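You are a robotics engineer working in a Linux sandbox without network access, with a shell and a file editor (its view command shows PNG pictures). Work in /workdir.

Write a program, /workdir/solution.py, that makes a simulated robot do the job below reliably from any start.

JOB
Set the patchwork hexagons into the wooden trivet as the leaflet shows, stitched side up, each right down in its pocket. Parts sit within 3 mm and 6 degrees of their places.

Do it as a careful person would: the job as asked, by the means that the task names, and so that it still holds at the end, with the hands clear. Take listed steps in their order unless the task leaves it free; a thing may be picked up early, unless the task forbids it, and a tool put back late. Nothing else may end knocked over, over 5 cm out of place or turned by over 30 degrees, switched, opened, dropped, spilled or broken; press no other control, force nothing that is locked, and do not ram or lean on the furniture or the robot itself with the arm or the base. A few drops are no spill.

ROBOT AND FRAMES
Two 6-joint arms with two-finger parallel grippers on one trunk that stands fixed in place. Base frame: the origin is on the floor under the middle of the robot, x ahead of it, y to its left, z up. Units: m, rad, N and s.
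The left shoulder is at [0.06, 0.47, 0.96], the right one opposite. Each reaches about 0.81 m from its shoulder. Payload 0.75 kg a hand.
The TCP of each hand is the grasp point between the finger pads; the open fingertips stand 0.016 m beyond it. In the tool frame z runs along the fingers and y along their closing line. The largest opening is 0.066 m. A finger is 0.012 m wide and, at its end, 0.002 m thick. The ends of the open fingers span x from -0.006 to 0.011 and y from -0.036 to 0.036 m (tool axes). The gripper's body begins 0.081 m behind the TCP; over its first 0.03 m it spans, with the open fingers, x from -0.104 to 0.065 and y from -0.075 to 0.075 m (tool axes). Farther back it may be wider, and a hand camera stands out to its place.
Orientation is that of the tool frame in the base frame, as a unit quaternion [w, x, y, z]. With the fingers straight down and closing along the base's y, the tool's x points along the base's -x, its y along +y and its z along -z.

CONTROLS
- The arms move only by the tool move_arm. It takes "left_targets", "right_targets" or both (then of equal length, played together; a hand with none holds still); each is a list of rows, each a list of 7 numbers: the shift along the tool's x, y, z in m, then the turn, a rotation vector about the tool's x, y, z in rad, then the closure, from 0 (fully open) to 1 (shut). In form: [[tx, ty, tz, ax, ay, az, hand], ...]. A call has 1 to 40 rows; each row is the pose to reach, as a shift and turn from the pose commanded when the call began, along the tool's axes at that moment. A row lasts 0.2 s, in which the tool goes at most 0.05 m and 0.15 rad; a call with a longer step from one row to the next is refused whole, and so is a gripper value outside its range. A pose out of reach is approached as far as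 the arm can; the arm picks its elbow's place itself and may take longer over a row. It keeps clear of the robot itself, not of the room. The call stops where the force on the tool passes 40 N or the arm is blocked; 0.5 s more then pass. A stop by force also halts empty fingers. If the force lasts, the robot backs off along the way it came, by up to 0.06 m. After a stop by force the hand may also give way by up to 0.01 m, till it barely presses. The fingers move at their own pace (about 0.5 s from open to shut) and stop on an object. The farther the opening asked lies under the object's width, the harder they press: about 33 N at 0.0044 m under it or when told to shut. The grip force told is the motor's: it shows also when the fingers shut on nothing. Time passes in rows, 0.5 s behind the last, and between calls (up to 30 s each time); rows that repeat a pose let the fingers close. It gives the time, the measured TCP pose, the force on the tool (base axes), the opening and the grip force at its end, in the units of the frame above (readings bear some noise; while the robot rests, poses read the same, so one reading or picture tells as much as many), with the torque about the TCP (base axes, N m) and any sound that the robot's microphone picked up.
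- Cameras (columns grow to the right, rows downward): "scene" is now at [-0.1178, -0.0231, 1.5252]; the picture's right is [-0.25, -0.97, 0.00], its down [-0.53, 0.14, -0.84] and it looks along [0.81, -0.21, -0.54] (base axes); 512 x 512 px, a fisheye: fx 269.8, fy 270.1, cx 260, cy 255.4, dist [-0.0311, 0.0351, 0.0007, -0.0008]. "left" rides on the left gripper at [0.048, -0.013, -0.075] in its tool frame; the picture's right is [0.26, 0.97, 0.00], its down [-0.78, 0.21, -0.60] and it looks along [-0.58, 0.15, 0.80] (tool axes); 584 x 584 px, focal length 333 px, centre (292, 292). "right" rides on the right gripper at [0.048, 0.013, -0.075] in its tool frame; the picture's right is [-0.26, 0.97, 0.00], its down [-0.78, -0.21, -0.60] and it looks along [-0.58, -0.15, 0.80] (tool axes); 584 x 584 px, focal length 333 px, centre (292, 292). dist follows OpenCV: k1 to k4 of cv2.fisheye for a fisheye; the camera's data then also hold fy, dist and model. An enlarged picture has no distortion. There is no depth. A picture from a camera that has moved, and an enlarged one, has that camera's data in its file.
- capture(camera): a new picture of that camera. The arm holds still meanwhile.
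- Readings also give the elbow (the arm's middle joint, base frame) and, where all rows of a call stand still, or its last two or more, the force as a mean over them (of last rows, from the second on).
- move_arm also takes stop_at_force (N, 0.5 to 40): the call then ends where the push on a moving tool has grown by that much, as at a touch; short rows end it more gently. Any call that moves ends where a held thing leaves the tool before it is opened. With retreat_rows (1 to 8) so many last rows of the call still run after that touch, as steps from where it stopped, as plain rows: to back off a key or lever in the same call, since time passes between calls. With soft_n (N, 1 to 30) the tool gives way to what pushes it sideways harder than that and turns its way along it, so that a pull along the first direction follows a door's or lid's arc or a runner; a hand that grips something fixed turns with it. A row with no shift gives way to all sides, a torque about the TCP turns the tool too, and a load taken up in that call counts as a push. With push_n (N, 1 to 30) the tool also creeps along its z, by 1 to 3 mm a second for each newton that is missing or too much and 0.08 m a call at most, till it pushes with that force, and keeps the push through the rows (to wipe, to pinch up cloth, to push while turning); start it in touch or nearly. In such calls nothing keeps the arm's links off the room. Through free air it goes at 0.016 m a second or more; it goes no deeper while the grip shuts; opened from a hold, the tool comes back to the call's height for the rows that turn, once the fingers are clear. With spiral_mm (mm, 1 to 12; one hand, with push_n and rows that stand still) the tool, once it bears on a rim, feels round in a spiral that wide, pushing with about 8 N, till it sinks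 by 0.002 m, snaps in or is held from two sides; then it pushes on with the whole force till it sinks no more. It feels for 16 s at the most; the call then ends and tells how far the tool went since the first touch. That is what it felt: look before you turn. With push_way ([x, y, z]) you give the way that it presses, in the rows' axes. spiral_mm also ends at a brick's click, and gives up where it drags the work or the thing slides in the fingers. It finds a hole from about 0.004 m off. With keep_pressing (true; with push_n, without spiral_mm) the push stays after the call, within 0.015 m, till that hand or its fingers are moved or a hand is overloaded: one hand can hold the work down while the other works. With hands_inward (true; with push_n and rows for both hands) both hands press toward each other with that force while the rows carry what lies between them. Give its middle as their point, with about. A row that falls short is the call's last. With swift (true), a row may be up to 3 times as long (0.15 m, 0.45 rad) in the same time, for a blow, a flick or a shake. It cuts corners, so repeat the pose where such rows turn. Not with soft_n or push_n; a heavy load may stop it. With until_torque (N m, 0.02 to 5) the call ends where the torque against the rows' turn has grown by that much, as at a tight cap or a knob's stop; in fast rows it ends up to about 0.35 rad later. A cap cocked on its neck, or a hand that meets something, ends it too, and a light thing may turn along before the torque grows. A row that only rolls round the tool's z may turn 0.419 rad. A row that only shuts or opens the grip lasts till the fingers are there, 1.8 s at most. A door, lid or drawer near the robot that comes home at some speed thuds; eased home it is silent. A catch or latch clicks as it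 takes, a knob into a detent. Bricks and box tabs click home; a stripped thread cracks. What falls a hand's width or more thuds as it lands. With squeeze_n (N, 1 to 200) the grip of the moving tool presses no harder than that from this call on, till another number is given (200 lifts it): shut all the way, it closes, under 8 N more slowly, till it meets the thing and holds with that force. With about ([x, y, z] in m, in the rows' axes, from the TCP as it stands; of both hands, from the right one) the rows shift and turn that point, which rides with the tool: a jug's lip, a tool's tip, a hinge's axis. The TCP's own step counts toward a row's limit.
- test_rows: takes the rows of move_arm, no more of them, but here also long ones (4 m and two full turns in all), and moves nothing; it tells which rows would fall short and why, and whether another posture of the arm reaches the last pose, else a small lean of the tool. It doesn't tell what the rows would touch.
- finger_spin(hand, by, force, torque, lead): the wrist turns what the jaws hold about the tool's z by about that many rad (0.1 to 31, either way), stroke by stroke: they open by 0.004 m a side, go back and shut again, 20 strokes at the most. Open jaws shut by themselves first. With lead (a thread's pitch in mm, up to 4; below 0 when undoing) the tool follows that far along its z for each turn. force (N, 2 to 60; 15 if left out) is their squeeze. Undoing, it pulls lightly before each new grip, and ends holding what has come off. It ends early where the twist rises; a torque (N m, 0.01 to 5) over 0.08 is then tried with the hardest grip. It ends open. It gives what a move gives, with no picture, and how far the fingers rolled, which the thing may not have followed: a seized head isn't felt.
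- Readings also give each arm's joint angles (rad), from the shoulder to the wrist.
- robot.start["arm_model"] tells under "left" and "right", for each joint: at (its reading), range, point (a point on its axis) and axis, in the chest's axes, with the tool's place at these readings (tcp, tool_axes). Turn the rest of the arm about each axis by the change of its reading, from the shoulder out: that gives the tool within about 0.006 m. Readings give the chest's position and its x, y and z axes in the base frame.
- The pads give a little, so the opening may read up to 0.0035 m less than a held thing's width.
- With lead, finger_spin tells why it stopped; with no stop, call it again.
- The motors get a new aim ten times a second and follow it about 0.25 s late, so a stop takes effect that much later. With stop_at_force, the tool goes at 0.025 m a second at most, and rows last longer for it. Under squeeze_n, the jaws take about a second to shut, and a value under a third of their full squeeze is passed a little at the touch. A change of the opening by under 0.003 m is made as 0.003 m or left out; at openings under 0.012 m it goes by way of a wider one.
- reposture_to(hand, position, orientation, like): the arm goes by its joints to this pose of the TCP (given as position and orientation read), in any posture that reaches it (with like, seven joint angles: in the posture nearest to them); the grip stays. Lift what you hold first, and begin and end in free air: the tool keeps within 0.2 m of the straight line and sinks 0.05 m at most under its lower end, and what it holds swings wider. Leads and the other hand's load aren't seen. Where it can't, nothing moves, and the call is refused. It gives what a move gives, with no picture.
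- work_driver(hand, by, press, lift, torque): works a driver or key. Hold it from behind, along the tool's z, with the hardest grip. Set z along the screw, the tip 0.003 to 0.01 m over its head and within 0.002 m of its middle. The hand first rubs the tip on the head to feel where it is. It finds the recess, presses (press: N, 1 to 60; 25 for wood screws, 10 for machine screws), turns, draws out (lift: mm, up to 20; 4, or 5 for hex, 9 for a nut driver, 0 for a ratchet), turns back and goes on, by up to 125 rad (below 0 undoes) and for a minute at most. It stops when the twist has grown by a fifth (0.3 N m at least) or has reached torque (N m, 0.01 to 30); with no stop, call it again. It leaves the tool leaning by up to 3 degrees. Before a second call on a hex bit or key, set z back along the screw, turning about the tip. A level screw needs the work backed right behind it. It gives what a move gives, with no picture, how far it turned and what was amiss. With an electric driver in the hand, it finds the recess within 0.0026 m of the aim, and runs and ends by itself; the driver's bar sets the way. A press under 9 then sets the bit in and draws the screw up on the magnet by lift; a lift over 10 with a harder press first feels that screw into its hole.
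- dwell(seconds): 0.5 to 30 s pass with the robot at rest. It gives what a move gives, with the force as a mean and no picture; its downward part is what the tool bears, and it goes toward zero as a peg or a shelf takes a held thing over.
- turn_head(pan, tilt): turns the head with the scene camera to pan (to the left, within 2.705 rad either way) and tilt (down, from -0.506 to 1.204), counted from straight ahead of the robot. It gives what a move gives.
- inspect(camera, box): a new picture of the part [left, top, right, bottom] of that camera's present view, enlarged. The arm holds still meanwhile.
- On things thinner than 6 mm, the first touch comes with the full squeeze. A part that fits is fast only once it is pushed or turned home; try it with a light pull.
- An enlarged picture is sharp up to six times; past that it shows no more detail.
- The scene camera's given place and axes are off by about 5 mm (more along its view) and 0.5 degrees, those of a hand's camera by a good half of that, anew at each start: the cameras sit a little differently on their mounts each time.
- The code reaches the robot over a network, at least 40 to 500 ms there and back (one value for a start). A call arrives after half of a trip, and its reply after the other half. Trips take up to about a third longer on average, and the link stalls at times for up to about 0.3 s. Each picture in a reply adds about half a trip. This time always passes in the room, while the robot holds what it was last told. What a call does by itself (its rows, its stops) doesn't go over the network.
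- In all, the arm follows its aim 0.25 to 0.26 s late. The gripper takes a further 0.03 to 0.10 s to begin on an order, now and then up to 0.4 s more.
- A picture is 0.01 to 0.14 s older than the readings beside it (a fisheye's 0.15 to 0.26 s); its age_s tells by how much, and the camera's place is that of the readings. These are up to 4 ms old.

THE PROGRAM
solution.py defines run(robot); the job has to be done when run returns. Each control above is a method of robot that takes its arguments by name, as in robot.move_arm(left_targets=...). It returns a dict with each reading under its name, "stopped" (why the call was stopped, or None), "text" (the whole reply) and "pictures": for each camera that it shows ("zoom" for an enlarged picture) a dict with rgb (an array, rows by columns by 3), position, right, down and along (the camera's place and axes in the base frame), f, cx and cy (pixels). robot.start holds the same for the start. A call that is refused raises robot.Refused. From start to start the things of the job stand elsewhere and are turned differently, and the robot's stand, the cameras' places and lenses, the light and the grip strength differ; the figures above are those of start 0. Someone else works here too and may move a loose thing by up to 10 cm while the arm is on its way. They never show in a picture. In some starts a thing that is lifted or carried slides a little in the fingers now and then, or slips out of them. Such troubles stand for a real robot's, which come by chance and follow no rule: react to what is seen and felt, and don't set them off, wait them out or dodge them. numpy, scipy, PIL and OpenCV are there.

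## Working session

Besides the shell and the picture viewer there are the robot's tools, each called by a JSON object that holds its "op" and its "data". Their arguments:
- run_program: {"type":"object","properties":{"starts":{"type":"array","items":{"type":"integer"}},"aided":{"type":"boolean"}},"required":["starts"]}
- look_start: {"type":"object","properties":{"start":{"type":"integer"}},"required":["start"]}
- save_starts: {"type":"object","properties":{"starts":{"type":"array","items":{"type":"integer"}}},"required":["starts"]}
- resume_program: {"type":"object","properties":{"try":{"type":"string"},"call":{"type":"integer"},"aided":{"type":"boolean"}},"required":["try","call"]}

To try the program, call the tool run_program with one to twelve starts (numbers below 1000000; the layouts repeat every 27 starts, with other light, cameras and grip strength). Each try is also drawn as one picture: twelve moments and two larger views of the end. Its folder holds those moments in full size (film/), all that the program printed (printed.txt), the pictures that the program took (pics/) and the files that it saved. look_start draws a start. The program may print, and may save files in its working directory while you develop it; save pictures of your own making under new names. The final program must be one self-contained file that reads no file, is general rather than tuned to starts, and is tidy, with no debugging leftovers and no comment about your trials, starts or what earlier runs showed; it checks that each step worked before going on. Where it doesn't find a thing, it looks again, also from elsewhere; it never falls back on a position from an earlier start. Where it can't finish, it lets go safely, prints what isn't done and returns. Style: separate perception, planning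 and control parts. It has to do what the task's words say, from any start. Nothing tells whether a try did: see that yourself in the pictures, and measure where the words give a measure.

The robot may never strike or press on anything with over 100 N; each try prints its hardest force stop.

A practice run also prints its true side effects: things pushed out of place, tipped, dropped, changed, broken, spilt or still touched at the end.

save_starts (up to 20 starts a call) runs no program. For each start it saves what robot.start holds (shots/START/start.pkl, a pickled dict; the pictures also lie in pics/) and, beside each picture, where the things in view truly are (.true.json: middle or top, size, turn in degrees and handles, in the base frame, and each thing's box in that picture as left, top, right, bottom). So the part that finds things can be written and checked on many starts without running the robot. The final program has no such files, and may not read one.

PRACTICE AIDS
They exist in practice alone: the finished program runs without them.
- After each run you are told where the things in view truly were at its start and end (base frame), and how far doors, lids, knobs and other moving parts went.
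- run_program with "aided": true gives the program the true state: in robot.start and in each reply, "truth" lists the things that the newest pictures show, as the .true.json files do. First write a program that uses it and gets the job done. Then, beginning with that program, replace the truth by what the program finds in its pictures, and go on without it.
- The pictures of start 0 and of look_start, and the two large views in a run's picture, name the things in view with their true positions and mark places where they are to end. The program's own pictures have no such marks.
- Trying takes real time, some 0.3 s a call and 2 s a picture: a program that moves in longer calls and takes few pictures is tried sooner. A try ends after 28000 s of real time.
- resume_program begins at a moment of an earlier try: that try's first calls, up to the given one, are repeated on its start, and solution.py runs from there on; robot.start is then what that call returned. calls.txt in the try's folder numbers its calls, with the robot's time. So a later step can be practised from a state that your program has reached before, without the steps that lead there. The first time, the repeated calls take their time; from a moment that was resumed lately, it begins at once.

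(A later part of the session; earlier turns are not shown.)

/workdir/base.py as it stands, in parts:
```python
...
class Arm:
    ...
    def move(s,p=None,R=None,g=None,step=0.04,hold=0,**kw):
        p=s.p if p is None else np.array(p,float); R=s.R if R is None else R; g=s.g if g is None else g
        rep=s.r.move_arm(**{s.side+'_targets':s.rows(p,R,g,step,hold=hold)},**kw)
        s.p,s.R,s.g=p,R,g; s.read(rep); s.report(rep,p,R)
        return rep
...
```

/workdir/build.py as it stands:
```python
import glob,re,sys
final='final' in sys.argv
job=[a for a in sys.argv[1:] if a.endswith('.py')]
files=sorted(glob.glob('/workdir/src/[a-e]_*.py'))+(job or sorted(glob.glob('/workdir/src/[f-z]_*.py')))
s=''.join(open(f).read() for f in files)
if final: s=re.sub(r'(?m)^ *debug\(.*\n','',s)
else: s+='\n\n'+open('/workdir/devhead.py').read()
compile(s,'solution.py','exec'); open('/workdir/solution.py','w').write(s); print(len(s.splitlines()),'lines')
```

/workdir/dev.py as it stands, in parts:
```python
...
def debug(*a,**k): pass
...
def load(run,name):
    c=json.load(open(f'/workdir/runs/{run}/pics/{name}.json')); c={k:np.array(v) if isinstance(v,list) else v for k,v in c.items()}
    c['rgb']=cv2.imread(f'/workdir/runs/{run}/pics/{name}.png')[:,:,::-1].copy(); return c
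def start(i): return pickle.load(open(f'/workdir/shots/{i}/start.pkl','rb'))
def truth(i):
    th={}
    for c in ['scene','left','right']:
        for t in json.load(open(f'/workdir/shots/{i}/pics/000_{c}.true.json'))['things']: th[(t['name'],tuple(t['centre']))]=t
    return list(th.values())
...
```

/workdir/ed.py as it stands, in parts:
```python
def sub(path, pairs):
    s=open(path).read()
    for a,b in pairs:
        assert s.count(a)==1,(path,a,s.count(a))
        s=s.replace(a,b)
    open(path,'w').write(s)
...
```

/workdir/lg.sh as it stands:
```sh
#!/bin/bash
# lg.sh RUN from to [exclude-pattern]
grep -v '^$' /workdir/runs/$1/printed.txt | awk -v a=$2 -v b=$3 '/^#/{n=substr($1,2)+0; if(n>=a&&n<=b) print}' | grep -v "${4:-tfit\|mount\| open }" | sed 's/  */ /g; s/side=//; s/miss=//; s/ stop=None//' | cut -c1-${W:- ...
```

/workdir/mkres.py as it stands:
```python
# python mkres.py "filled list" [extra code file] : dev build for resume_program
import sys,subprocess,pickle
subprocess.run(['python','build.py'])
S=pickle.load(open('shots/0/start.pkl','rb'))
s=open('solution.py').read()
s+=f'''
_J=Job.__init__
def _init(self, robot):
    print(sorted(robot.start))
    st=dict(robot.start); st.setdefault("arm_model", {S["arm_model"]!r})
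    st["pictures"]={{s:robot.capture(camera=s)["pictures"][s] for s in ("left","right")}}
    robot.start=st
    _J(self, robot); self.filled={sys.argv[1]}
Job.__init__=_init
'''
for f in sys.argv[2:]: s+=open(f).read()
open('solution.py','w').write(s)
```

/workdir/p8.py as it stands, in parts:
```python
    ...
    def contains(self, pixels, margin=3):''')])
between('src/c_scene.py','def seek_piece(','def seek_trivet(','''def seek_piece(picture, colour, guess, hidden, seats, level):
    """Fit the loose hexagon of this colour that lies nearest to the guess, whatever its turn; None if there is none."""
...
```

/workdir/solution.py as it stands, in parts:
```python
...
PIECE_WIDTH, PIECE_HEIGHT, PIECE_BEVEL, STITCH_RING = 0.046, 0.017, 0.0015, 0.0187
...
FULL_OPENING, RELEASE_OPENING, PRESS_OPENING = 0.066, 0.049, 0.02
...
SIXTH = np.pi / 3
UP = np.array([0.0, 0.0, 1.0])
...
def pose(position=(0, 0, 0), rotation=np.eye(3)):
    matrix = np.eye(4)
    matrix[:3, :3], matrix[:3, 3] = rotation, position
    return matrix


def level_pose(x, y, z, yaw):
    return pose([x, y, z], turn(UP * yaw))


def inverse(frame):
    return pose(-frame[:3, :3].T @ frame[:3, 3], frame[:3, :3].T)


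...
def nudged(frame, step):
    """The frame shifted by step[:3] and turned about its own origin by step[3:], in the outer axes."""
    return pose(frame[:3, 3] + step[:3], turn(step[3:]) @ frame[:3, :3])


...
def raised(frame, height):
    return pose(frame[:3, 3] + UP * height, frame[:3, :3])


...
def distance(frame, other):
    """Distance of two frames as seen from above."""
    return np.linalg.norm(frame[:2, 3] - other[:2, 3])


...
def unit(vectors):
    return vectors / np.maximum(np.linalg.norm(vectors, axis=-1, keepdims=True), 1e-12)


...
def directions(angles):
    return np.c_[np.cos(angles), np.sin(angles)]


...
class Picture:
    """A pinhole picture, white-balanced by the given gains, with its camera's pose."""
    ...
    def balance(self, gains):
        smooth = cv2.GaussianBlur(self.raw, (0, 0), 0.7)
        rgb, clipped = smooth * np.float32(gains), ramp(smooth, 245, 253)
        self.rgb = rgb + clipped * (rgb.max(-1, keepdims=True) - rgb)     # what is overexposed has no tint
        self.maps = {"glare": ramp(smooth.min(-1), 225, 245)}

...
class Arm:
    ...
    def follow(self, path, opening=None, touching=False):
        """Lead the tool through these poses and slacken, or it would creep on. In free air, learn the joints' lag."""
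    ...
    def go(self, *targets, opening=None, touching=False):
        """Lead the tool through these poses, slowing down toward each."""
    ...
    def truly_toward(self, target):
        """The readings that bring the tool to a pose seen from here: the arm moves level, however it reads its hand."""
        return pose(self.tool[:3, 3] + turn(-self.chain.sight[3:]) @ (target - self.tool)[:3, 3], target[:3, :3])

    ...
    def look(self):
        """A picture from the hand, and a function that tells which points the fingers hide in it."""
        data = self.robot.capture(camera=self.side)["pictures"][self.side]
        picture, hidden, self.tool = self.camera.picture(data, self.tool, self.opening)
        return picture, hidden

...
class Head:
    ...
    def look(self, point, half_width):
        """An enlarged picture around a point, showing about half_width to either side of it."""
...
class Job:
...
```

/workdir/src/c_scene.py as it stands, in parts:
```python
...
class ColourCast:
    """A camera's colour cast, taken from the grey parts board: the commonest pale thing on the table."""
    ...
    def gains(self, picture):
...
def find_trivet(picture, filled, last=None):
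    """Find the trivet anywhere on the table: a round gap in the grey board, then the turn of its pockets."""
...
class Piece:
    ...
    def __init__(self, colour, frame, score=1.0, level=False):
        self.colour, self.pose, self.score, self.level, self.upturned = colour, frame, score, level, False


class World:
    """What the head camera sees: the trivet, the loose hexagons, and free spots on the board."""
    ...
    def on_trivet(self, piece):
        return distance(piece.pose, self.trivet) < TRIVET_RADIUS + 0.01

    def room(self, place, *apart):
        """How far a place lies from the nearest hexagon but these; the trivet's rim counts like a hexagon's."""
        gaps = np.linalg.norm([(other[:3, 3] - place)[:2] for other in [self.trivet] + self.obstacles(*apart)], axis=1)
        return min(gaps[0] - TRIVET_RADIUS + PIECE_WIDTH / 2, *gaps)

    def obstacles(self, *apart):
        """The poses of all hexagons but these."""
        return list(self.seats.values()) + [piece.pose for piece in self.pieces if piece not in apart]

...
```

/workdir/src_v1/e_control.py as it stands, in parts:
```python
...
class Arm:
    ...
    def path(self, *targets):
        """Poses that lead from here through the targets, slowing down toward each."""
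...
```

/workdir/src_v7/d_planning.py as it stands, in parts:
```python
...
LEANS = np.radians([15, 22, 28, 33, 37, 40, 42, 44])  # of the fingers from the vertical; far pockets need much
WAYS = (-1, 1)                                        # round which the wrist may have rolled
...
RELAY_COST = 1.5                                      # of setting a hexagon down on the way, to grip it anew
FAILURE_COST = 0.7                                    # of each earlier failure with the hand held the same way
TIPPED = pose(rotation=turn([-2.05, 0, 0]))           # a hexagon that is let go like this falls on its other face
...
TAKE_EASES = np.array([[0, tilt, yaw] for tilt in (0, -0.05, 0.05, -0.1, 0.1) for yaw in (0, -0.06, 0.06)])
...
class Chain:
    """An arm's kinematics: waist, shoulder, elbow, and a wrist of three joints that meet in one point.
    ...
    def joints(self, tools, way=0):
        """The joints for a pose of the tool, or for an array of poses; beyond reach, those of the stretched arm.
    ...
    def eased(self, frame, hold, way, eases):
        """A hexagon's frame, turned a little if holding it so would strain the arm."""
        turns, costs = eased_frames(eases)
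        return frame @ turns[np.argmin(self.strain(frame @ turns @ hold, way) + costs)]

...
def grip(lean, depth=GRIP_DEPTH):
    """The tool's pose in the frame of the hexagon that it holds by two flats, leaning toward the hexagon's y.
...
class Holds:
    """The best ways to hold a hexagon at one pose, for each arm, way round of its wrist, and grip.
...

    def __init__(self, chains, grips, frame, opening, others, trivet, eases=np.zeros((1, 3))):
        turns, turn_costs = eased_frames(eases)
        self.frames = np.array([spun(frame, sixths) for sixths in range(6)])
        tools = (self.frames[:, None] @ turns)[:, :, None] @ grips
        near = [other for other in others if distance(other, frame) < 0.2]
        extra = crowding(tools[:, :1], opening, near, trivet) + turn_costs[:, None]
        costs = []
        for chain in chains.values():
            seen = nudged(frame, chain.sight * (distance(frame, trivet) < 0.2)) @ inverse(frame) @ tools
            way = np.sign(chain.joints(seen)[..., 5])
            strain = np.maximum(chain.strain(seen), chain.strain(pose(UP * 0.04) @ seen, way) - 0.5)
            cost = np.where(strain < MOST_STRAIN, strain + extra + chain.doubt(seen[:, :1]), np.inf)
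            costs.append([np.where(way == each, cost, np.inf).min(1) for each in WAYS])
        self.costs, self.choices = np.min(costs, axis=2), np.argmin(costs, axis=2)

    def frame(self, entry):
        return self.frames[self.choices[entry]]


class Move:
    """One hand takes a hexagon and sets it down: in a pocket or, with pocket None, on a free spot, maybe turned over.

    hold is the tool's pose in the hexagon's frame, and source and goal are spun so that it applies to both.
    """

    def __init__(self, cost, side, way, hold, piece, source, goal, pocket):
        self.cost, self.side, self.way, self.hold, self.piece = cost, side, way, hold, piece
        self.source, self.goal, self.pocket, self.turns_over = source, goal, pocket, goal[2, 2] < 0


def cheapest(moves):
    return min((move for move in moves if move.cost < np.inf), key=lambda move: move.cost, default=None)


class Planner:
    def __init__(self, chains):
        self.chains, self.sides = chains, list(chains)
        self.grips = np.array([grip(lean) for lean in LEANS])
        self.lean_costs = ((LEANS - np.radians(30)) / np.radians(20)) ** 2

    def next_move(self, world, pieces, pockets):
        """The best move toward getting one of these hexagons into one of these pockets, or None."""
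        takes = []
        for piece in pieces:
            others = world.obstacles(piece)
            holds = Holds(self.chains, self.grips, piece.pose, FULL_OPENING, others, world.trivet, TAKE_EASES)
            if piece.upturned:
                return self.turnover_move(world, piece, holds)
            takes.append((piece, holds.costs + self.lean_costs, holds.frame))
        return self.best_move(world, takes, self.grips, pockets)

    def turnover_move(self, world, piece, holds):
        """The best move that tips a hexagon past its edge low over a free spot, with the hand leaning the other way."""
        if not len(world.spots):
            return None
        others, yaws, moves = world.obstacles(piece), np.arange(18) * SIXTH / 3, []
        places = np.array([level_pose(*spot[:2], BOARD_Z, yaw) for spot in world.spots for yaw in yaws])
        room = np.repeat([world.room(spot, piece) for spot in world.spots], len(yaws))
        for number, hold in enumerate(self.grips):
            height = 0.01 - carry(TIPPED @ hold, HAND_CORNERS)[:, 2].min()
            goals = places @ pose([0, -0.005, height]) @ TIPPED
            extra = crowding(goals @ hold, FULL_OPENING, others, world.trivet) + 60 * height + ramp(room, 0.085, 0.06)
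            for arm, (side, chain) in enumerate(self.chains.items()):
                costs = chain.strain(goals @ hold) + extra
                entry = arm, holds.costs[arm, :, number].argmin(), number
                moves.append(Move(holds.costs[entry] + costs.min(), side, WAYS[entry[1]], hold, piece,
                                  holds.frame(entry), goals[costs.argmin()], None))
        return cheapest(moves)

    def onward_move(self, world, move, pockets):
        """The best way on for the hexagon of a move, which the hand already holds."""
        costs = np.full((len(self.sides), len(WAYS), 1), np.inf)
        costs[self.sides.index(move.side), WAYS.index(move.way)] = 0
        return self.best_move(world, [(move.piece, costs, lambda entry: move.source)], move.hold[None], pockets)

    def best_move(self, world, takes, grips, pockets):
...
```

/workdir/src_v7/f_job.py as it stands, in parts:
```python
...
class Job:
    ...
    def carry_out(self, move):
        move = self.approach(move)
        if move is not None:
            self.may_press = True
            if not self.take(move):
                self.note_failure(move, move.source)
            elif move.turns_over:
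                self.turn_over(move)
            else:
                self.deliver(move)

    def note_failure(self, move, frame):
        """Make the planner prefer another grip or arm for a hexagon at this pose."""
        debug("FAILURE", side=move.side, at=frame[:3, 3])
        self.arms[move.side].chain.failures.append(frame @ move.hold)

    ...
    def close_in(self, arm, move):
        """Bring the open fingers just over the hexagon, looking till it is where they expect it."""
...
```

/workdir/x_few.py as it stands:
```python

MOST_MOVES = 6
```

```bash
cd /workdir; export OMP_NUM_THREADS=1; cat > q4.py <<'E'
from dev import *
import os
out=[]
for i in range(27):
    for t in truth(i):
        if 'hexagon' in t['name']:
            p=np.array(t['centre']); k=np.argmin([np.linalg.norm(p[:2]-[0.06,s*0.47]) for s in(1,-1)]); v=p[:2]-[0.06,(1,-1)[k]*0.47]
            yaw=[x for kk,x in t.items() if 'turn' in kk or 'yaw' in kk]
            out.append((round(float(np.linalg.norm(v)),3),i,t['name'],p.round(3).tolist(),yaw,round(np.degrees(np.arctan2(v[1],v[0])))))
for o in sorted(out,reverse=True)[:14]: print(o)
E
python q4.py; sed -n 176,290p src/f_job.py; sed -n 350,392p src/f_job.py; cat ed.py
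```

```text
(0.726, 12, 'red hexagon', [0.665, -0.069, 0.756], [168.0], 34)
(0.72, 15, 'yellow hexagon', [0.716, 0.174, 0.756], [-41.0], -24)
(0.719, 1, 'yellow hexagon', [0.694, 0.13, 0.756], [105.0], -28)
(0.71, 24, 'red hexagon', [0.687, -0.137, 0.756], [124.0], 28)
(0.71, 0, 'red hexagon', [0.687, -0.137, 0.756], [124.0], 28)
(0.709, 10, 'red hexagon', [0.649, -0.076, 0.756], [176.0], 34)
(0.706, 5, 'red hexagon', [0.676, -0.126, 0.756], [-92.0], 29)
(0.705, 23, 'red hexagon', [0.655, -0.091, 0.756], [128.0], 32)
(0.704, 1, 'red hexagon', [0.723, -0.233, 0.756], [-48.0], 20)
(0.7, 24, 'yellow hexagon', [0.717, 0.229, 0.756], [-139.0], -20)
(0.7, 3, 'red hexagon', [0.611, -0.038, 0.756], [58.0], 38)
(0.699, 9, 'red hexagon', [0.647, -0.091, 0.756], [124.0], 33)
(0.697, 8, 'red hexagon', [0.681, -0.153, 0.756], [124.0], 27)
(0.696, 6, 'red hexagon', [0.641, -0.086, 0.756], [124.0], 33)
                self.filled.append(pocket)

    # -- Taking ----------------------------------------------------------------------------------------

    def approach(self, move):
        """Bring a hand over the hexagon and look. One that isn't lying level is planned anew from that look.

        Returns the move with its source as the arm finds it, or None if there is nothing to take.
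        """
        piece = move.piece
        for again in (True, True, False):
            arm = self.arms[move.side]
            debug("PLAN", side=move.side, lean=np.degrees(np.arccos(-move.hold[2, 2])), pocket=move.pocket, cost=move.cost, at=move.source[:3, 3], col=piece.colour)
            guess = pose(arm.chain.sight[:3]) @ move.source
            arm.swing(raised(arm.chain.eased(guess, move.hold, move.way, TAKE_EASES) @ move.hold, 0.055), move.way)
            view, source = self.find_piece_by(arm, piece, guess)
            if source is None:
                self.misses.append(piece.pose)
                self.note_failure(move, guess)
                self.topple_if_standing(arm, piece, view, guess)
                return None
            trivet = self.find_trivet_by(arm, view, source) if self.world.on_trivet(piece) else None
            if trivet is not None and not piece.upturned and self.press_if_nearly_in(arm, move, source, trivet):
                return None
            if again and not piece.level:
                piece.pose = nudged(source, -arm.chain.sight)
                if trivet is None:
                    piece.pose[2, 3] = move.source[2, 3]
                better = self.planner.next_move(self.world, [piece], self.step()[1])
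                if better is None:
                    return None
                same_flats = abs(yaw_of(inverse(better.source) @ source)) < SIXTH / 2
                same_posture, move = (better.side, better.way) == (move.side, move.way), better
                if not (same_flats and same_posture):
                    arm.park()
                    continue
            move.source = source
            return move

    def topple_if_standing(self, arm, piece, view, near):
        """Tip a hexagon that has come to stand on its edge over with the fingertips, to the side with more room."""
        seats = seats_of(nudged(self.world.trivet, arm.chain.sight), self.filled)
        found = seek_standing_piece(view[0], piece.colour, near, view[1], seats)
        if found is not None:
            middle, axis = found
            way = max(axis, -axis, key=lambda way: self.world.room(middle + 0.03 * way, piece))
            debug("TOPPLE", at=middle, way=way)
            tool = pose(middle + UP * 0.012 - arm.tool[:3, :3] @ FINGER_HEEL, arm.tool[:3, :3])
            behind, beyond = (pose(along * way) @ tool for along in (-0.032, 0.012))
            if arm.go(raised(behind, 0.035), opening=0.012) and arm.go(behind):
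                arm.go(beyond, touching=True)

    def take(self, move):
        """Grip the hexagon, anew while the fingers sit too high or too low on it, and lift it.

        One that shows another face than the move was planned for is left lying.
        """
        arm, planned = self.arms[move.side], move.hold
        if not self.close_in(arm, move):
            return False
        for again in (True, True, False):
            if not self.straddle(arm, move, planned):
                return False
            arm.set_fingers(0)
            move.hold = inverse(move.source) @ arm.tool
            if arm.holds_piece():
                _, move.source = self.look_at_held(arm, move)
            if not arm.holds_piece() or move.piece.upturned != move.turns_over:
                self.upturned = move.source if move.piece.upturned else None
                arm.set_fingers(FULL_OPENING)
                return False
            _, along, depth = carry(move.hold, FINGER_HEEL) - carry(planned, FINGER_HEEL)
            if not again or abs(depth) < 0.002 and abs(along) < 0.0035 or self.world.on_trivet(move.piece):
                break
            debug("REGRIP")
            arm.set_fingers(FULL_OPENING)
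            arm.go(raised(arm.tool, 0.012), touching=True)
        rise = max(TRIVET_Z + PIECE_HEIGHT - POCKET_DEPTH + HOVER - move.piece.pose[2, 3], HOVER)
        arm.go(raised(arm.tool, rise), touching=True)
        return arm.holds_piece()

    def close_in(self, arm, move):
        """Bring the open fingers just over the hexagon, looking till it is where they expect it."""
        for _ in range(3):
            aim = arm.chain.eased(move.source, move.hold, move.way, TAKE_EASES)
            if not arm.go(shifted(aim, 0, 0, 0.03) @ move.hold, shifted(aim, 0, 0, 0.017) @ move.hold):
                return False
            _, source = self.find_piece_by(arm, move.piece, move.source)
            if source is None:
                return False
            change, move.source = difference(source, move.source), source
            if np.linalg.norm(change[:3]) < 0.009 and np.linalg.norm(change[3:]) < 0.15:
                return True
        return False

    def straddle(self, arm, move, hold):
        """Line the open fingers up over the hexagon and lower them beside it. False if they land on something."""
        aim = arm.chain.eased(move.source, hold, move.way, TAKE_EASES)

        def offset():
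            return carry(inverse(aim), carry(arm.tool, FINGER_HEEL)) - carry(hold, FINGER_HEEL)
        for _ in range(3):
            if abs(offset()[0]) < 0.003:
                break
            arm.go(shifted(aim, 0, 0, 0.013) @ hold)
        if abs(offset()[0]) > 0.005 or not (arm.go(shifted(aim, 0, 0, 0.005) @ hold) and arm.go(aim @ hold)):
            return False
        debug("straddle", off=(offset() * 1e3).round(1))
        return offset()[2] < 0.0045 or self.world.on_trivet(move.piece)

    # -- Setting ---------------------------------------------------------------------------------------

    def deliver(self, move):
        """Set the held hexagon where the move says. Where that can't be done, look from afar and think again."""
        arm = self.arms[move.side]
            def tool_at(x, y, z):
                return arm.truly_toward(shifted(goal, x, y, z) @ tilted @ move.hold)
            if height > 0.018 or aside > 0.005:
                clear = max(min(height, 0.03), 0.024)
                arm.go(tool_at(*miss[:2], max(height, clear)), tool_at(0, 0, clear), tool_at(0, 0, STANDOFF))
            elif aside > 0.003 or np.linalg.norm(difference(piece, goal @ tilted)[3:]) > 0.07:
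                arm.go(tool_at(*miss[:2], max(height, STANDOFF)), tool_at(0, 0, STANDOFF))
            else:
                radius = 0.0015 + 0.0008 * min(rubs, 3)
                circle = [tool_at(*place, ENTRY) for place in radius * directions(np.arange(7) * SIXTH + rubs)]
                descent = [tool_at(0, 0, z) for z in (0.01, 0.009, 0.006, ENTRY)]
                arm.follow(descent + circle + descent[-1:], touching=True)
                rubs += 1
        return False

    def press_if_nearly_in(self, arm, move, piece, trivet):
        """Draw a hexagon that lies nearly in its pocket home with the fingertips. Returns whether that was tried.

        One that has an edge on the rim is drawn downhill, lightly at first, or it would stick there.
        """
        pocket = min(self.step()[1], key=lambda pocket: distance(seat(trivet, pocket), piece))
        goal = spun_like(seat(trivet, pocket), piece)
        miss = miss_of(piece, goal)
        if not self.may_press or np.linalg.norm(miss[:2]) > 0.006 or miss[2] > 0.009 or np.linalg.norm(miss[3:]) > 0.25:
            return False
        debug("PRESS", pocket=pocket, miss=show6(miss))
        self.pressed.append(pocket)
        self.may_press = False
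        touch = pose(-carry(move.hold, FINGER_HEEL)) @ move.hold
        touch = inverse(goal) @ arm.chain.eased(goal, touch, move.way, TAKE_EASES) @ touch

        def tool_at(place, z, yaw=0.0):
            return arm.truly_toward(goal @ level_pose(*place, z, yaw) @ touch)
        top, downhill = max(miss[2], 0), 0.035 * np.array([miss[4], -miss[3]]) - 0.5 * miss[:2]
        down = [tool_at(miss[:2] - downhill / 2, top + z, miss[5]) for z in (0.014, 0.007, 0.002, -0.003)]
        draw = [tool_at(downhill * share, top - 0.004) for share in (0, 0.5, 1, 1)]
        circle = [tool_at(downhill / 2 + place, -0.002) for place in 0.005 * directions(np.arange(10) * 0.7)]
        press = [tool_at(downhill * share, -0.007) for share in (1, 1, 0)]
        arm.go(down[0], opening=PRESS_OPENING)
        arm.follow(down[1:] + draw + circle + press, touching=True)
        self.confirm(arm, pocket, goal)
        return True

def sub(path, pairs):
    s=open(path).read()
    for a,b in pairs:
        assert s.count(a)==1,(path,a,s.count(a))
        s=s.replace(a,b)
    open(path,'w').write(s)
def between(path,a,b,new):
    s=open(path).read(); i=s.index(a); j=s.index(b,i); open(path,'w').write(s[:i]+new+s[j:])
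```

```bash
cd /workdir; export OMP_NUM_THREADS=1; cat > q5.py <<'E'
from dev import *
import os,re
rows=[]
for d in sorted(glob.glob('runs/0[1-3]*_start*')):
    if not os.path.exists(d+'/debug.pkl'): continue
    try: D=pickle.load(open(d+'/debug.pkl','rb'))
    except Exception as e: continue
    plan=None; k=0; sight={}; tvp=None
    for n,t,x in D:
        if t=='survey' and 'tv' in x: tvp=x['tv']
        if t=='PLAN' and 'at' in x: plan=x;k=0
        if t=='set' and plan is not None and 'sight' in x and isinstance(x['sight'],str):
            v=np.array([float(a) for a in re.findall(r'-?\d+\.\d',x['sight'])]); sight[plan['side']]=np.r_[v[:3]/1e3,np.radians(v[3:])]
        if t=='piece' and plan is not None and '_d' in x and tvp is not None:
            k+=1
            if k==2 and plan['side'] in sight:
                at=np.array(plan['at']); f=x['_d'][1]; s=sight[plan['side']]
                tilt=np.array([-f[1,2],f[0,2]]); dd=f[:3,3]-at
                if np.linalg.norm(dd)<0.045 and np.linalg.norm(tilt)<0.13 and np.linalg.norm(at[:2]-tvp)>0.2:
                    rows.append((np.linalg.norm(dd[:2]),np.linalg.norm((dd-s[:3])[:2]),abs(dd[2]),abs(dd[2]-s[2]),np.linalg.norm(tilt),np.linalg.norm(tilt-s[3:5])))
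r=np.array(rows); print(len(r)); r[:,:4]*=1e3; r[:,4:]=np.degrees(r[:,4:])
print('xy raw, xy-sight, z raw, z-sight, tilt raw, tilt-sight'); print(np.percentile(r,[50,90,98],axis=0).round(1))
E
python q5.py; grep -n "sight" src/*.py | grep -v debug | cut -c1-170
```

```text
349
xy raw, xy-sight, z raw, z-sight, tilt raw, tilt-sight
[[11.1  6.2  2.1  3.4  2.1  1.6]
 [20.3 13.1  6.6 11.4  3.8  3.4]
 [26.5 17.6  9.5 17.6  4.6  4.9]]
src/b_vision.py:198:    """The lines without their points outside the picture or, by the function hidden, out of sight."""
src/d_planning.py:45:        self.sight = np.zeros(6)                      # from the trivet as the head sees it to where this arm finds it
src/d_planning.py:167:            seen = nudged(frame, chain.sight * (distance(frame, trivet) < 0.2)) @ inverse(frame) @ tools
src/e_control.py:91:        return pose(self.tool[:3, 3] + turn(-self.chain.sight[3:]) @ (target - self.tool)[:3, 3], target[:3, :3])
src/f_job.py:131:        fit = seek_trivet(picture, self.filled, nudged(self.world.trivet, arm.chain.sight),
src/f_job.py:136:        arm.chain.sight = difference(fit.pose, self.world.trivet)
src/f_job.py:144:        seats = seats_of(nudged(self.world.trivet, arm.chain.sight), self.filled)
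src/f_job.py:189:            guess = pose(arm.chain.sight[:3]) @ move.source
src/f_job.py:201:                piece.pose = nudged(source, -arm.chain.sight)
src/f_job.py:217:        seats = seats_of(nudged(self.world.trivet, arm.chain.sight), self.filled)
src/f_job.py:310:        above = raised(nudged(move.goal, arm.chain.sight) @ move.hold, 0.05)
src/f_job.py:314:        target = arm.truly_toward(nudged(move.goal, arm.chain.sight) @ move.hold)
src/f_job.py:324:        arm.hop(pose(arm.chain.sight[:3]) @ move.goal @ move.hold)
src/f_job.py:330:        goal = spun_like(seat(nudged(self.world.trivet, arm.chain.sight), move.pocket), move.goal)
```

```bash
cd /workdir; export OMP_NUM_THREADS=1; cat > e5.py <<'E'
from ed import *
sub('src/c_scene.py',[('''        self.colour, self.pose, self.score, self.level, self.upturned = colour, frame, score, level, False
''','''        self.colour, self.pose, self.score, self.level, self.upturned = colour, frame, score, level, False
        self.found = {}                               # its pose as an arm has found it, by the arm's side
''')])
sub('src/d_planning.py',[
('''FAILURE_COST = 0.7 ''','''SLIDE_COST = 2.0                                      # of drawing it aside under the fingertips, to grip it there
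SLIDE_LENGTH = 0.04
FAILURE_COST = 0.7 '''),
('''    def __init__(self, chains, grips, frame, opening, others, trivet, eases=np.zeros((1, 3))):
''','''    def __init__(self, chains, grips, frame, opening, others, trivet, eases=np.zeros((1, 3)), found=()):
'''),
('''        for chain in chains.values():
            seen = nudged(frame, chain.sight * (distance(frame, trivet) < 0.2)) @ inverse(frame) @ tools
''','''        for side, chain in chains.items():
            seen = (found[side] if side in found else nudged(frame, chain.sight)) @ inverse(frame) @ tools
'''),
('''    hold is the tool's pose in the hexagon's frame, and source and goal are spun so that it applies to both.
    """

    def __init__(self, cost, side, way, hold, piece, source, goal, pocket):
        self.cost, self.side, self.way, self.hold, self.piece = cost, side, way, hold, piece
''','''    hold is the tool's pose in the hexagon's frame, and source and goal are spun so that it applies to both.
    A move that slides only draws the hexagon along under the fingertips.
    """

    def __init__(self, cost, side, way, hold, piece, source, goal, pocket, slides=False):
        self.cost, self.side, self.way, self.hold, self.piece, self.slides = cost, side, way, hold, piece, slides
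'''),
('''        self.lean_costs = ((LEANS - np.radians(30)) / np.radians(20)) ** 2

''','''        self.lean_costs = ((LEANS - np.radians(30)) / np.radians(20)) ** 2
        self.touches = np.array([level_pose(0, 0, 0, yaw) @ grip(lean, depth=0)
                                 for yaw in np.radians([0, 10, -10, 20, -20, 30]) for lean in np.radians([30, 40, 46])])

'''),
('''        takes = []
        for piece in pieces:
            others = world.obstacles(piece)
            holds = Holds(self.chains, self.grips, piece.pose, FULL_OPENING, others, world.trivet, TAKE_EASES)
            if piece.upturned:
                return self.turnover_move(world, piece, holds)
            takes.append((piece, holds.costs + self.lean_costs, holds.frame))
        return self.best_move(world, takes, self.grips, pockets)
''','''        takes = []
        for piece in pieces:
            holds = self.holds_on(world, piece, self.grips, FULL_OPENING)
            if piece.upturned:
                return self.turnover_move(world, piece, holds)
            takes.append((piece, holds.costs + self.lean_costs, holds.frame))
        easiest = min(costs.min() for _, costs, _ in takes)
        if easiest > SLIDE_COST:
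            slide = cheapest(move for piece in pieces for move in self.sliding_moves(world, piece))
            if slide is not None and slide.cost < easiest:
                return slide
        return self.best_move(world, takes, self.grips, pockets)

    def holds_on(self, world, piece, grips, opening):
        others = world.obstacles(piece)
        return Holds(self.chains, grips, piece.pose, opening, others, world.trivet, TAKE_EASES, piece.found)

    def sliding_moves(self, world, piece):
        """Moves that draw a hexagon toward free spots. Their costs include that of the best grip afterward."""
        if world.on_trivet(piece):
            return
        touches = self.holds_on(world, piece, self.touches, PRESS_OPENING)
        entry = arm, way, number = np.unravel_index(touches.costs.argmin(), touches.costs.shape)
        side, hold, source = self.sides[arm], self.touches[number], touches.frame(entry)
        toward_spots = unit((world.spots - source[:3, 3])[:, :2])
        for direction in directions(np.arange(12) * SIXTH / 2):
            goal = pose([*SLIDE_LENGTH * direction, 0]) @ source
            if (toward_spots @ direction > 0.95).any() and world.room(goal[:3, 3], piece) > PIECE_WIDTH + 0.004:
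                afterward = self.holds_on(world, piece, self.grips, FULL_OPENING, goal)
                strain = self.chains[side].strain(goal @ hold, WAYS[way])
                cost = SLIDE_COST + touches.costs[entry] + strain + (afterward.costs + self.lean_costs).min()
                yield Move(cost, side, WAYS[way], hold, piece, source, goal, None, slides=True)
'''),
])
sub('src/d_planning.py',[('''                afterward = self.holds_on(world, piece, self.grips, FULL_OPENING, goal)
''','''                afterward = Holds(self.chains, self.grips, goal, FULL_OPENING, world.obstacles(piece), world.trivet)
''')])
sub('src/f_job.py',[
('''            if not self.take(move):
''','''            if move.slides:
                self.slide(move)
            elif not self.take(move):
'''),
('''        """Bring a hand over the hexagon and look. One that isn't lying level is planned anew from that look.
''','''        """Bring a hand over the hexagon and look. Plan anew from that look if it may be tilted or is hard to reach.
'''),
('''            if again and not piece.level:
                piece.pose = nudged(source, -arm.chain.sight)
''','''            if again and (not piece.level or arm.chain.strain(source @ move.hold, move.way) > 0.5):
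                piece.pose, piece.found = nudged(source, -arm.chain.sight), {move.side: source}
'''),
('''                same_flats = abs(''','''                debug("REPLAN", side=better.side, lean=np.degrees(np.arccos(-better.hold[2, 2])), pocket=better.pocket, cost=better.cost, slides=better.slides)
                same_flats = abs('''),
('''    def take(self, move):
''','''    def slide(self, move):
        """Lay the fingertips on the hexagon and draw it along. If it hasn't followed, the next plan tries otherwise."""
        arm = self.arms[move.side]
        if self.close_in(arm, move):
            touch = arm.chain.eased(move.source, move.hold, move.way, TAKE_EASES) @ move.hold
            step = (nudged(move.goal, arm.chain.sight) - move.source)[:3, 3] * [1, 1, 0]
            debug("SLIDE", step=step, q=arm.chain.joints(touch))
            if arm.go(raised(touch, 0.008), opening=PRESS_OPENING):
                shifts = [-UP * 0.001] + [step * share - UP * 0.005 for share in (0, *np.linspace(0, 1, 8))]
                arm.follow([arm.truly_toward(pose(shift) @ touch) for shift in shifts], touching=True)
        self.note_failure(move, move.source)

    def take(self, move):
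'''),
])
E
python e5.py; python build.py final; python lint.py; cp final_v7.py solution.py
cat > q6.py <<'E'
from dev import *
S=start(24); chains={s:Chain(S,s) for s in('left','right')}; P=Planner(chains)
run='036_start26133'
pic=Picture(load(run,[f.split('/')[-1][:-4] for f in sorted(glob.glob(f'runs/{run}/pics/12*_zoom.png'))][0])); pic.balance(ColourCast().gains(pic))
filled=[(0.5,0),(-0.5,0),(0,-1)]
tv=find_trivet(pic,filled,None).pose; W=World(pic,tv,filled)
red=[p for p in W.pieces if p.colour=='red'][0]; print(red.pose[:3,3])
def show(m): return None if m is None else f"{m.side} lean {np.degrees(np.arccos(-m.hold[2,2])):.0f} cost {m.cost:.2f} pocket {m.pocket} slides {m.slides} goal {m.goal[:2,3]}"
chains['right'].sight=np.r_[0.0079,0.0182,0.0002,np.radians([0.2,2.1,0.5])]
t=time.time(); print(show(P.next_move(W,[red],[(0,1)])),time.time()-t)
chains['right'].sight=np.zeros(6)
for r in (0.70,0.72,0.73,0.74,0.75,0.76):
    out=[]
    for yaw in (0,10,20,30,40,50):
        red.pose=level_pose(0.06+r*np.cos(0.45),-0.47+r*np.sin(0.45),0.765,np.radians(yaw))
        t=time.time(); m=P.next_move(W,[red],[(0,1)])
        out.append('----' if m is None else f"{'S' if m.slides else 'g'}{np.degrees(np.arccos(-m.hold[2,2])):.0f}/{m.cost:.1f}/{time.time()-t:.1f}s")
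    print(r,out)
E
python q6.py
```

```text
1551 lines
undefined set()
[ 0.6774 -0.1542  0.7649]
right lean 40 cost 1.83 pocket None slides False goal [ 0.4146 -0.06  ] 0.8423006534576416
0.7 ['g37/2.1/0.8s', 'g33/1.5/0.8s', 'g40/1.4/0.0s', 'g40/1.1/0.0s', 'g42/1.0/0.0s', 'g42/1.0/0.0s']
0.72 ['g40/2.2/0.8s', 'g40/1.8/0.8s', 'g44/2.3/0.8s', 'g44/1.3/0.0s', 'g42/0.9/0.0s', 'g44/0.9/0.0s']
0.73 ['g42/2.3/0.8s', 'g44/2.1/0.8s', 'g44/3.3/0.8s', 'S46/2.3/0.0s', 'g40/2.0/0.8s', 'g44/0.9/0.0s']
0.74 ['g44/2.7/0.8s', 'g44/3.0/1.1s', 'S46/2.6/0.0s', 'S46/2.6/0.0s', 'S46/2.5/0.0s', 'g44/2.2/0.8s']
0.75 ['S46/6.8/0.0s', 'S46/4.5/0.0s', 'S46/4.2/0.0s', 'S46/3.7/0.0s', 'S46/4.4/0.0s', 'S46/6.2/0.0s']
0.76 ['----', '----', '----', '----', '----', '----']
```

```bash
cd /workdir; cat > x_slide.py <<'E'

MOST_MOVES = 7
_next = Planner.next_move
FORCED = {"n": 0, "piece": None}
_plan = Job.plan
def _forced_plan(self):
    move = _plan(self)
    FORCED["n"] += 1
    want = {1: ("red", 0.69, -0.14), 2: ("pink", 0.67, -0.29), 3: ("blue", 0.645, 0.32), 4: ("green", 0.48, -0.22)}.get(FORCED["n"])
    debug("WHERE", p=[(p.colour[0], p.pose[:2, 3].round(3).tolist()) for p in self.world.pieces])
    FORCED["piece"] = None
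    if want:
        piece = min((p for p in self.world.pieces if p.colour == want[0]), key=lambda p: np.linalg.norm(p.pose[:2, 3] - want[1:]))
        FORCED["piece"] = piece
        return cheapest(self.planner.sliding_moves(self.world, piece)) or move
    return move
Job.plan = _forced_plan
def _forced_next(self, world, pieces, pockets):
    if FORCED["piece"] is not None and pieces[0] is FORCED["piece"]:
        return cheapest(self.sliding_moves(world, pieces[0]))
    return _next(self, world, pieces, pockets)
Planner.next_move = _forced_next
E
python mkres.py "[(0.5,0),(-0.5,0),(0,-1)]" x_few.py; sed -i 's/^MOST_MOVES = 6$/MOST_MOVES = 3/' solution.py
```

```text
1608 lines
```

{"op": "resume_program", "data": {"try": "036_start26133", "call": 99}}

```text
start 26133: the program ran to its end; ended at 304 s after 101 calls; force stops 0; side effects: none; picture: runs/038_start26133/film.png
truly, at the start (base frame, m): trivet base middle [0.57, 0.05, 0.756], turned -90.0 degrees; yellow hexagon middle [0.604, 0.237, 0.756], turned 118.0 degrees; yellow hexagon middle [0.717, 0.229, 0.756], turned -139.0 degrees; red hexagon middle [0.562, -0.222, 0.756], turned 123.0 degrees; red hexagon middle [0.687, -0.137, 0.756], turned 124.0 degrees; pink hexagon middle [0.672, -0.288, 0.753], turned 46.0 degrees; pink hexagon middle [0.52, 0.237, 0.756], turned 103.0 degrees; blue hexagon middle [0.645, 0.322, 0.756], turned 107.0 degrees; blue hexagon middle [0.429, -0.134, 0.756], turned -45.0 degrees; blue hexagon middle [0.437, 0.237, 0.756], turned 136.0 degrees; blue hexagon middle [0.52, -0.137, 0.756], turned 100.0 degrees; green hexagon middle [0.562, 0.322, 0.756], turned 138.0 degrees; green hexagon middle [0.479, -0.222, 0.756], turned 98.0 degrees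; green hexagon middle [0.483, 0.342, 0.756], turned 11.0 degrees; green hexagon middle [0.604, -0.137, 0.756], turned 98.0 degrees; trivet parts board middle [0.562, 0.05, 0.744], turned -90.0 degrees
truly, at the end (base frame, m): trivet base middle [0.57, 0.05, 0.756], turned -90.0 degrees; yellow hexagon middle [0.532, 0.05, 0.766], turned 90.0 degrees; yellow hexagon middle [0.582, 0.051, 0.766], turned -150.0 degrees; red hexagon middle [0.556, 0.007, 0.766], turned 149.0 degrees; red hexagon middle [0.557, 0.094, 0.766], turned 150.0 degrees; pink hexagon middle [0.672, -0.288, 0.753], turned 47.0 degrees; pink hexagon middle [0.481, 0.051, 0.766], turned 90.0 degrees; blue hexagon middle [0.645, 0.322, 0.756], turned 107.0 degrees; blue hexagon middle [0.429, -0.134, 0.756], turned -45.0 degrees; blue hexagon middle [0.437, 0.237, 0.756], turned 136.0 degrees; blue hexagon middle [0.52, -0.137, 0.756], turned 100.0 degrees; green hexagon middle [0.562, 0.322, 0.756], turned 138.0 degrees; green hexagon middle [0.479, -0.222, 0.756], turned 98.0 degrees; green hexagon middle [0.483, 0.342, 0.756], turned 11.0 degrees; green hexagon middle [0.604, -0.137, 0.756], turned 98.0 degrees
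```

```bash
cd /workdir; R=$(ls runs | tail -1); echo $R; W=130 ./lg.sh $R 0 200 "tfit\|mount\| open \|held\|swing" | tail -55; python mkres.py "[(0.5,0),(-0.5,0),(0,-1)]" x_slide.py
```

```text
038_start26133
#20 set [ 8.8 -23.6 65.9 | -3.0 0.9 -0.1] sight=[ 8.8 12.4 -4.5 | -0.5 2.0 -1.0]
#20 move r n=6 err=[-17.4 -22.0 44.3 | 0.8 -0.5 -0.2] o=0.0452
#21 set [ 10.7 -26.1 56.3 | -3.8 0.5 -0.0] sight=[ 9.3 12.6 -4.5 | -0.5 1.9 -1.0]
#21 move r n=5 err=[-16.2 -20.5 51.0 | 1.2 -1.1 0.3] o=0.0452
#22 set [ 9.4 -24.0 63.2 | -3.2 0.7 0.2] sight=[ 9.1 12.4 -4.5 | -0.5 1.9 -1.0]
#22 move r n=6 err=[-16.6 -21.5 50.2 | 1.0 -0.8 -0.2] o=0.0452
#22 FAILURE right at=[0.549 0.075 0.779]
#22 move r n=2 err=[-12.3 -13.9 -43.9 | -4.7 4.0 0.2] o=0.0452
#22 move r n=14 err=[ -1.4 -1.3 1.6 | -0.3 0.2 -0.0] o=0.0452
#23 survey tv=[0.549 0.032] yaw=-0.2 q=0.4928 p=r0.84~ p1.31 p0.93~ b1.40 b1.39 b1.36 b1.33 g1.24 g1.22 g1.22 g1.14 spots=101
#23 move r n=16 err=[ -0.2 1.9 -1.0 | 0.3 0.1 -0.2] o=0.0452
#24 move r n=4 err=[ 0.1 0.5 1.9 | -0.0 -0.1 0.1] o=0.0452
#24 move r n=1 err=[ 2.1 3.0 7.8 | 0.6 -0.5 -0.1] o=0.0452
#24 move r n=3 err=[ 1.4 0.4 -0.3 | -0.1 -0.2 -0.2] o=0.066
#26 check worst=0.6773 low=0.5009
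#26 survey tv=[0.549 0.032] yaw=-0.2 q=0.4818 p=r1.25 p1.30 p1.01~ b1.41 b1.39 b1.36 b1.33 g1.30 g1.25 g1.24 g1.22 spots=105
#26 PLAN left lean=28.0 pocket=(0, 1) cost=0.0579 at=[ 0.422 -0.06 0.765] col=red
#27 piece d=[ 6.0 13.4 7.0 | -3.7 0.5 0.2] sc=0.8677 st=0.9258 ol=0.8428
#27 move l n=4 err=[ 1.8 0.9 -1.6 | -0.0 -0.2 0.1] o=0.066
#28 piece d=[ 5.6 3.1 2.0 | -0.5 0.6 1.0] sc=0.9164 st=0.9679 ol=0.8907
#28 move l n=2 err=[ -0.8 0.6 -3.1 | 0.4 0.1 -0.1] o=0.066
#28 move l n=2 err=[ 0.8 -0.4 3.3 | -0.2 -0.4 -0.1] o=0.066
#28 move l n=2 err=[ 0.8 -0.3 1.1 | -0.2 -0.1 0.3] o=0.066
#28 straddle off=[-0.9 0.3 1.1]
#28 shut o=0.0452
#29 move l n=3 err=[ 0.4 -0.2 1.2 | 0.0 -0.2 -0.3] o=0.0452
#29 move l n=10 err=[ 0.8 0.4 0.1 | 0.1 -0.1 -0.4] o=0.0452
#30 set [ 12.2 19.6 26.8 | -4.7 1.1 -2.8] sight=[ 13.4 17.7 10.3 | -4.6 1.3 2.5]
#30 move l n=6 err=[ 2.3 1.4 1.0 | -0.1 -0.2 0.5] o=0.0452
#31 set [ -0.7 -0.1 11.5 | 1.0 -0.1 -0.2] sight=[ 17.2 19.6 13.1 | -4.4 1.0 3.1]
#31 move l n=12 err=[ -0.5 -0.1 0.3 | 0.2 -0.0 -0.2] o=0.0452
#32 set [ -0.0 -0.1 3.4 | -1.1 0.8 -0.1] sight=[ 17.2 20.1 12.4 | -4.4 1.2 3.0]
#32 move l n=4 err=[ 0.8 0.0 0.9 | -0.1 -0.2 0.3] o=0.066
#33 SEATED pocket=(0, 1) [ 0.3 0.2 -0.0 | -0.0 -0.0 0.2] sc=0.7697 free=[ 0.2 0.2 -0.7 | -0.5 -0.2 0.2]
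#35 check worst=0.6543 low=0.5056
#35 survey tv=[0.549 0.032] yaw=-0.3 q=0.4943 p=p1.29 p1.06~ b1.40 b1.40 b1.35 b1.33 g1.32 g1.26 g1.23 g1.23 spots=109
#35 PLAN left lean=28.0 pocket=(-1.5, 0) cost=0.01 at=[0.513 0.216 0.765] col=pink
#36 piece d=[-16.6 4.9 -21.7 | 0.7 0.2 2.9] sc=0.6171 st=0.0955 ol=0.8779
#36 move l n=5 err=[ -1.0 0.4 1.8 | -0.2 0.2 -0.0] o=0.066
#37 piece d=[ 1.7 5.9 0.3 | 0.9 -1.4 0.6] sc=0.6396 st=0.2826 ol=0.8181
#37 move l n=2 err=[ 0.4 -0.2 -0.0 | -0.1 -0.1 0.1] o=0.066
#37 move l n=2 err=[ -0.2 -0.2 0.5 | -0.2 -0.0 0.3] o=0.066
#37 straddle off=[-0. -0.3 0.5]
#37 shut o=0.0452
#38 move l n=3 err=[ 0.4 -1.9 0.7 | -0.5 -0.1 -0.1] o=0.0452
#38 move l n=11 err=[ -0.8 -1.6 -2.2 | -0.1 0.1 -0.2] o=0.0452
#39 set [ 13.1 2.7 54.8 | 4.2 2.7 2.7] sight=[ 2.3 20.0 -10.8 | -3.3 3.6 1.0]
#39 move l n=6 err=[ -0.6 -1.4 1.7 | -0.0 -0.0 -0.1] o=0.0452
#40 set [ 0.8 0.1 10.3 | -4.5 -4.1 -2.1] sight=[ 4.6 24.6 -9.1 | -3.2 3.5 2.0]
#40 move l n=4 err=[ -1.0 -1.5 5.5 | -0.2 -0.1 -0.1] o=0.0452
#41 set [ 0.6 -0.7 17.9 | 1.3 0.3 0.6] sight=[ 3.7 23.6 -11.3 | -3.3 3.9 1.7]
#41 move l n=12 err=[ 0.2 0.5 1.0 | 0.1 0.0 0.3] o=0.0452
#42 set [ -0.2 0.5 2.2 | 0.3 0.6 0.6] sight=[ 4.7 24.7 -10.2 | -3.2 3.6 1.7]
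#42 move l n=4 err=[ 0.6 -1.7 2.6 | -0.5 -0.1 0.2] o=0.066
#43 SEATED pocket=(-1.5, 0) [ 0.0 0.4 -0.0 | 0.0 0.0 -0.1] sc=0.6527 free=[ -0.1 0.2 -1.0 | 1.3 -2.3 0.1]
1608 lines
```

{"op": "resume_program", "data": {"try": "036_start26133", "call": 99}}

```text
start 26133: the program ran to its end; ended at 378 s after 145 calls; force stops 0; side effects: none; picture: runs/039_start26133/film.png
truly, at the start (base frame, m): trivet base middle [0.57, 0.05, 0.756], turned -90.0 degrees; yellow hexagon middle [0.604, 0.237, 0.756], turned 118.0 degrees; yellow hexagon middle [0.717, 0.229, 0.756], turned -139.0 degrees; red hexagon middle [0.562, -0.222, 0.756], turned 123.0 degrees; red hexagon middle [0.687, -0.137, 0.756], turned 124.0 degrees; pink hexagon middle [0.672, -0.288, 0.753], turned 46.0 degrees; pink hexagon middle [0.52, 0.237, 0.756], turned 103.0 degrees; blue hexagon middle [0.645, 0.322, 0.756], turned 107.0 degrees; blue hexagon middle [0.429, -0.134, 0.756], turned -45.0 degrees; blue hexagon middle [0.437, 0.237, 0.756], turned 136.0 degrees; blue hexagon middle [0.52, -0.137, 0.756], turned 100.0 degrees; green hexagon middle [0.562, 0.322, 0.756], turned 138.0 degrees; green hexagon middle [0.479, -0.222, 0.756], turned 98.0 degrees; green hexagon middle [0.483, 0.342, 0.756], turned 11.0 degrees; green hexagon middle [0.604, -0.137, 0.756], turned 98.0 degrees; trivet parts board middle [0.562, 0.05, 0.744], turned -90.0 degrees
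truly, at the end (base frame, m): trivet base middle [0.569, 0.05, 0.756], turned -90.0 degrees; yellow hexagon middle [0.532, 0.05, 0.766], turned 90.0 degrees; yellow hexagon middle [0.581, 0.051, 0.766], turned -150.0 degrees; red hexagon middle [0.556, 0.007, 0.766], turned 149.0 degrees; red hexagon middle [0.556, 0.094, 0.766], turned 150.0 degrees; pink hexagon middle [0.675, -0.284, 0.754], turned 47.0 degrees; pink hexagon middle [0.481, 0.051, 0.766], turned 90.0 degrees; blue hexagon middle [0.643, 0.31, 0.756], turned 106.0 degrees; blue hexagon middle [0.429, -0.134, 0.756], turned -45.0 degrees; blue hexagon middle [0.437, 0.237, 0.756], turned 136.0 degrees; blue hexagon middle [0.52, -0.137, 0.756], turned 100.0 degrees; green hexagon middle [0.562, 0.322, 0.756], turned 138.0 degrees; green hexagon middle [0.506, -0.224, 0.756], turned 99.0 degrees; green hexagon middle [0.483, 0.342, 0.756], turned 11.0 degrees; green hexagon middle [0.601, -0.135, 0.756], turned 98.0 degrees
```

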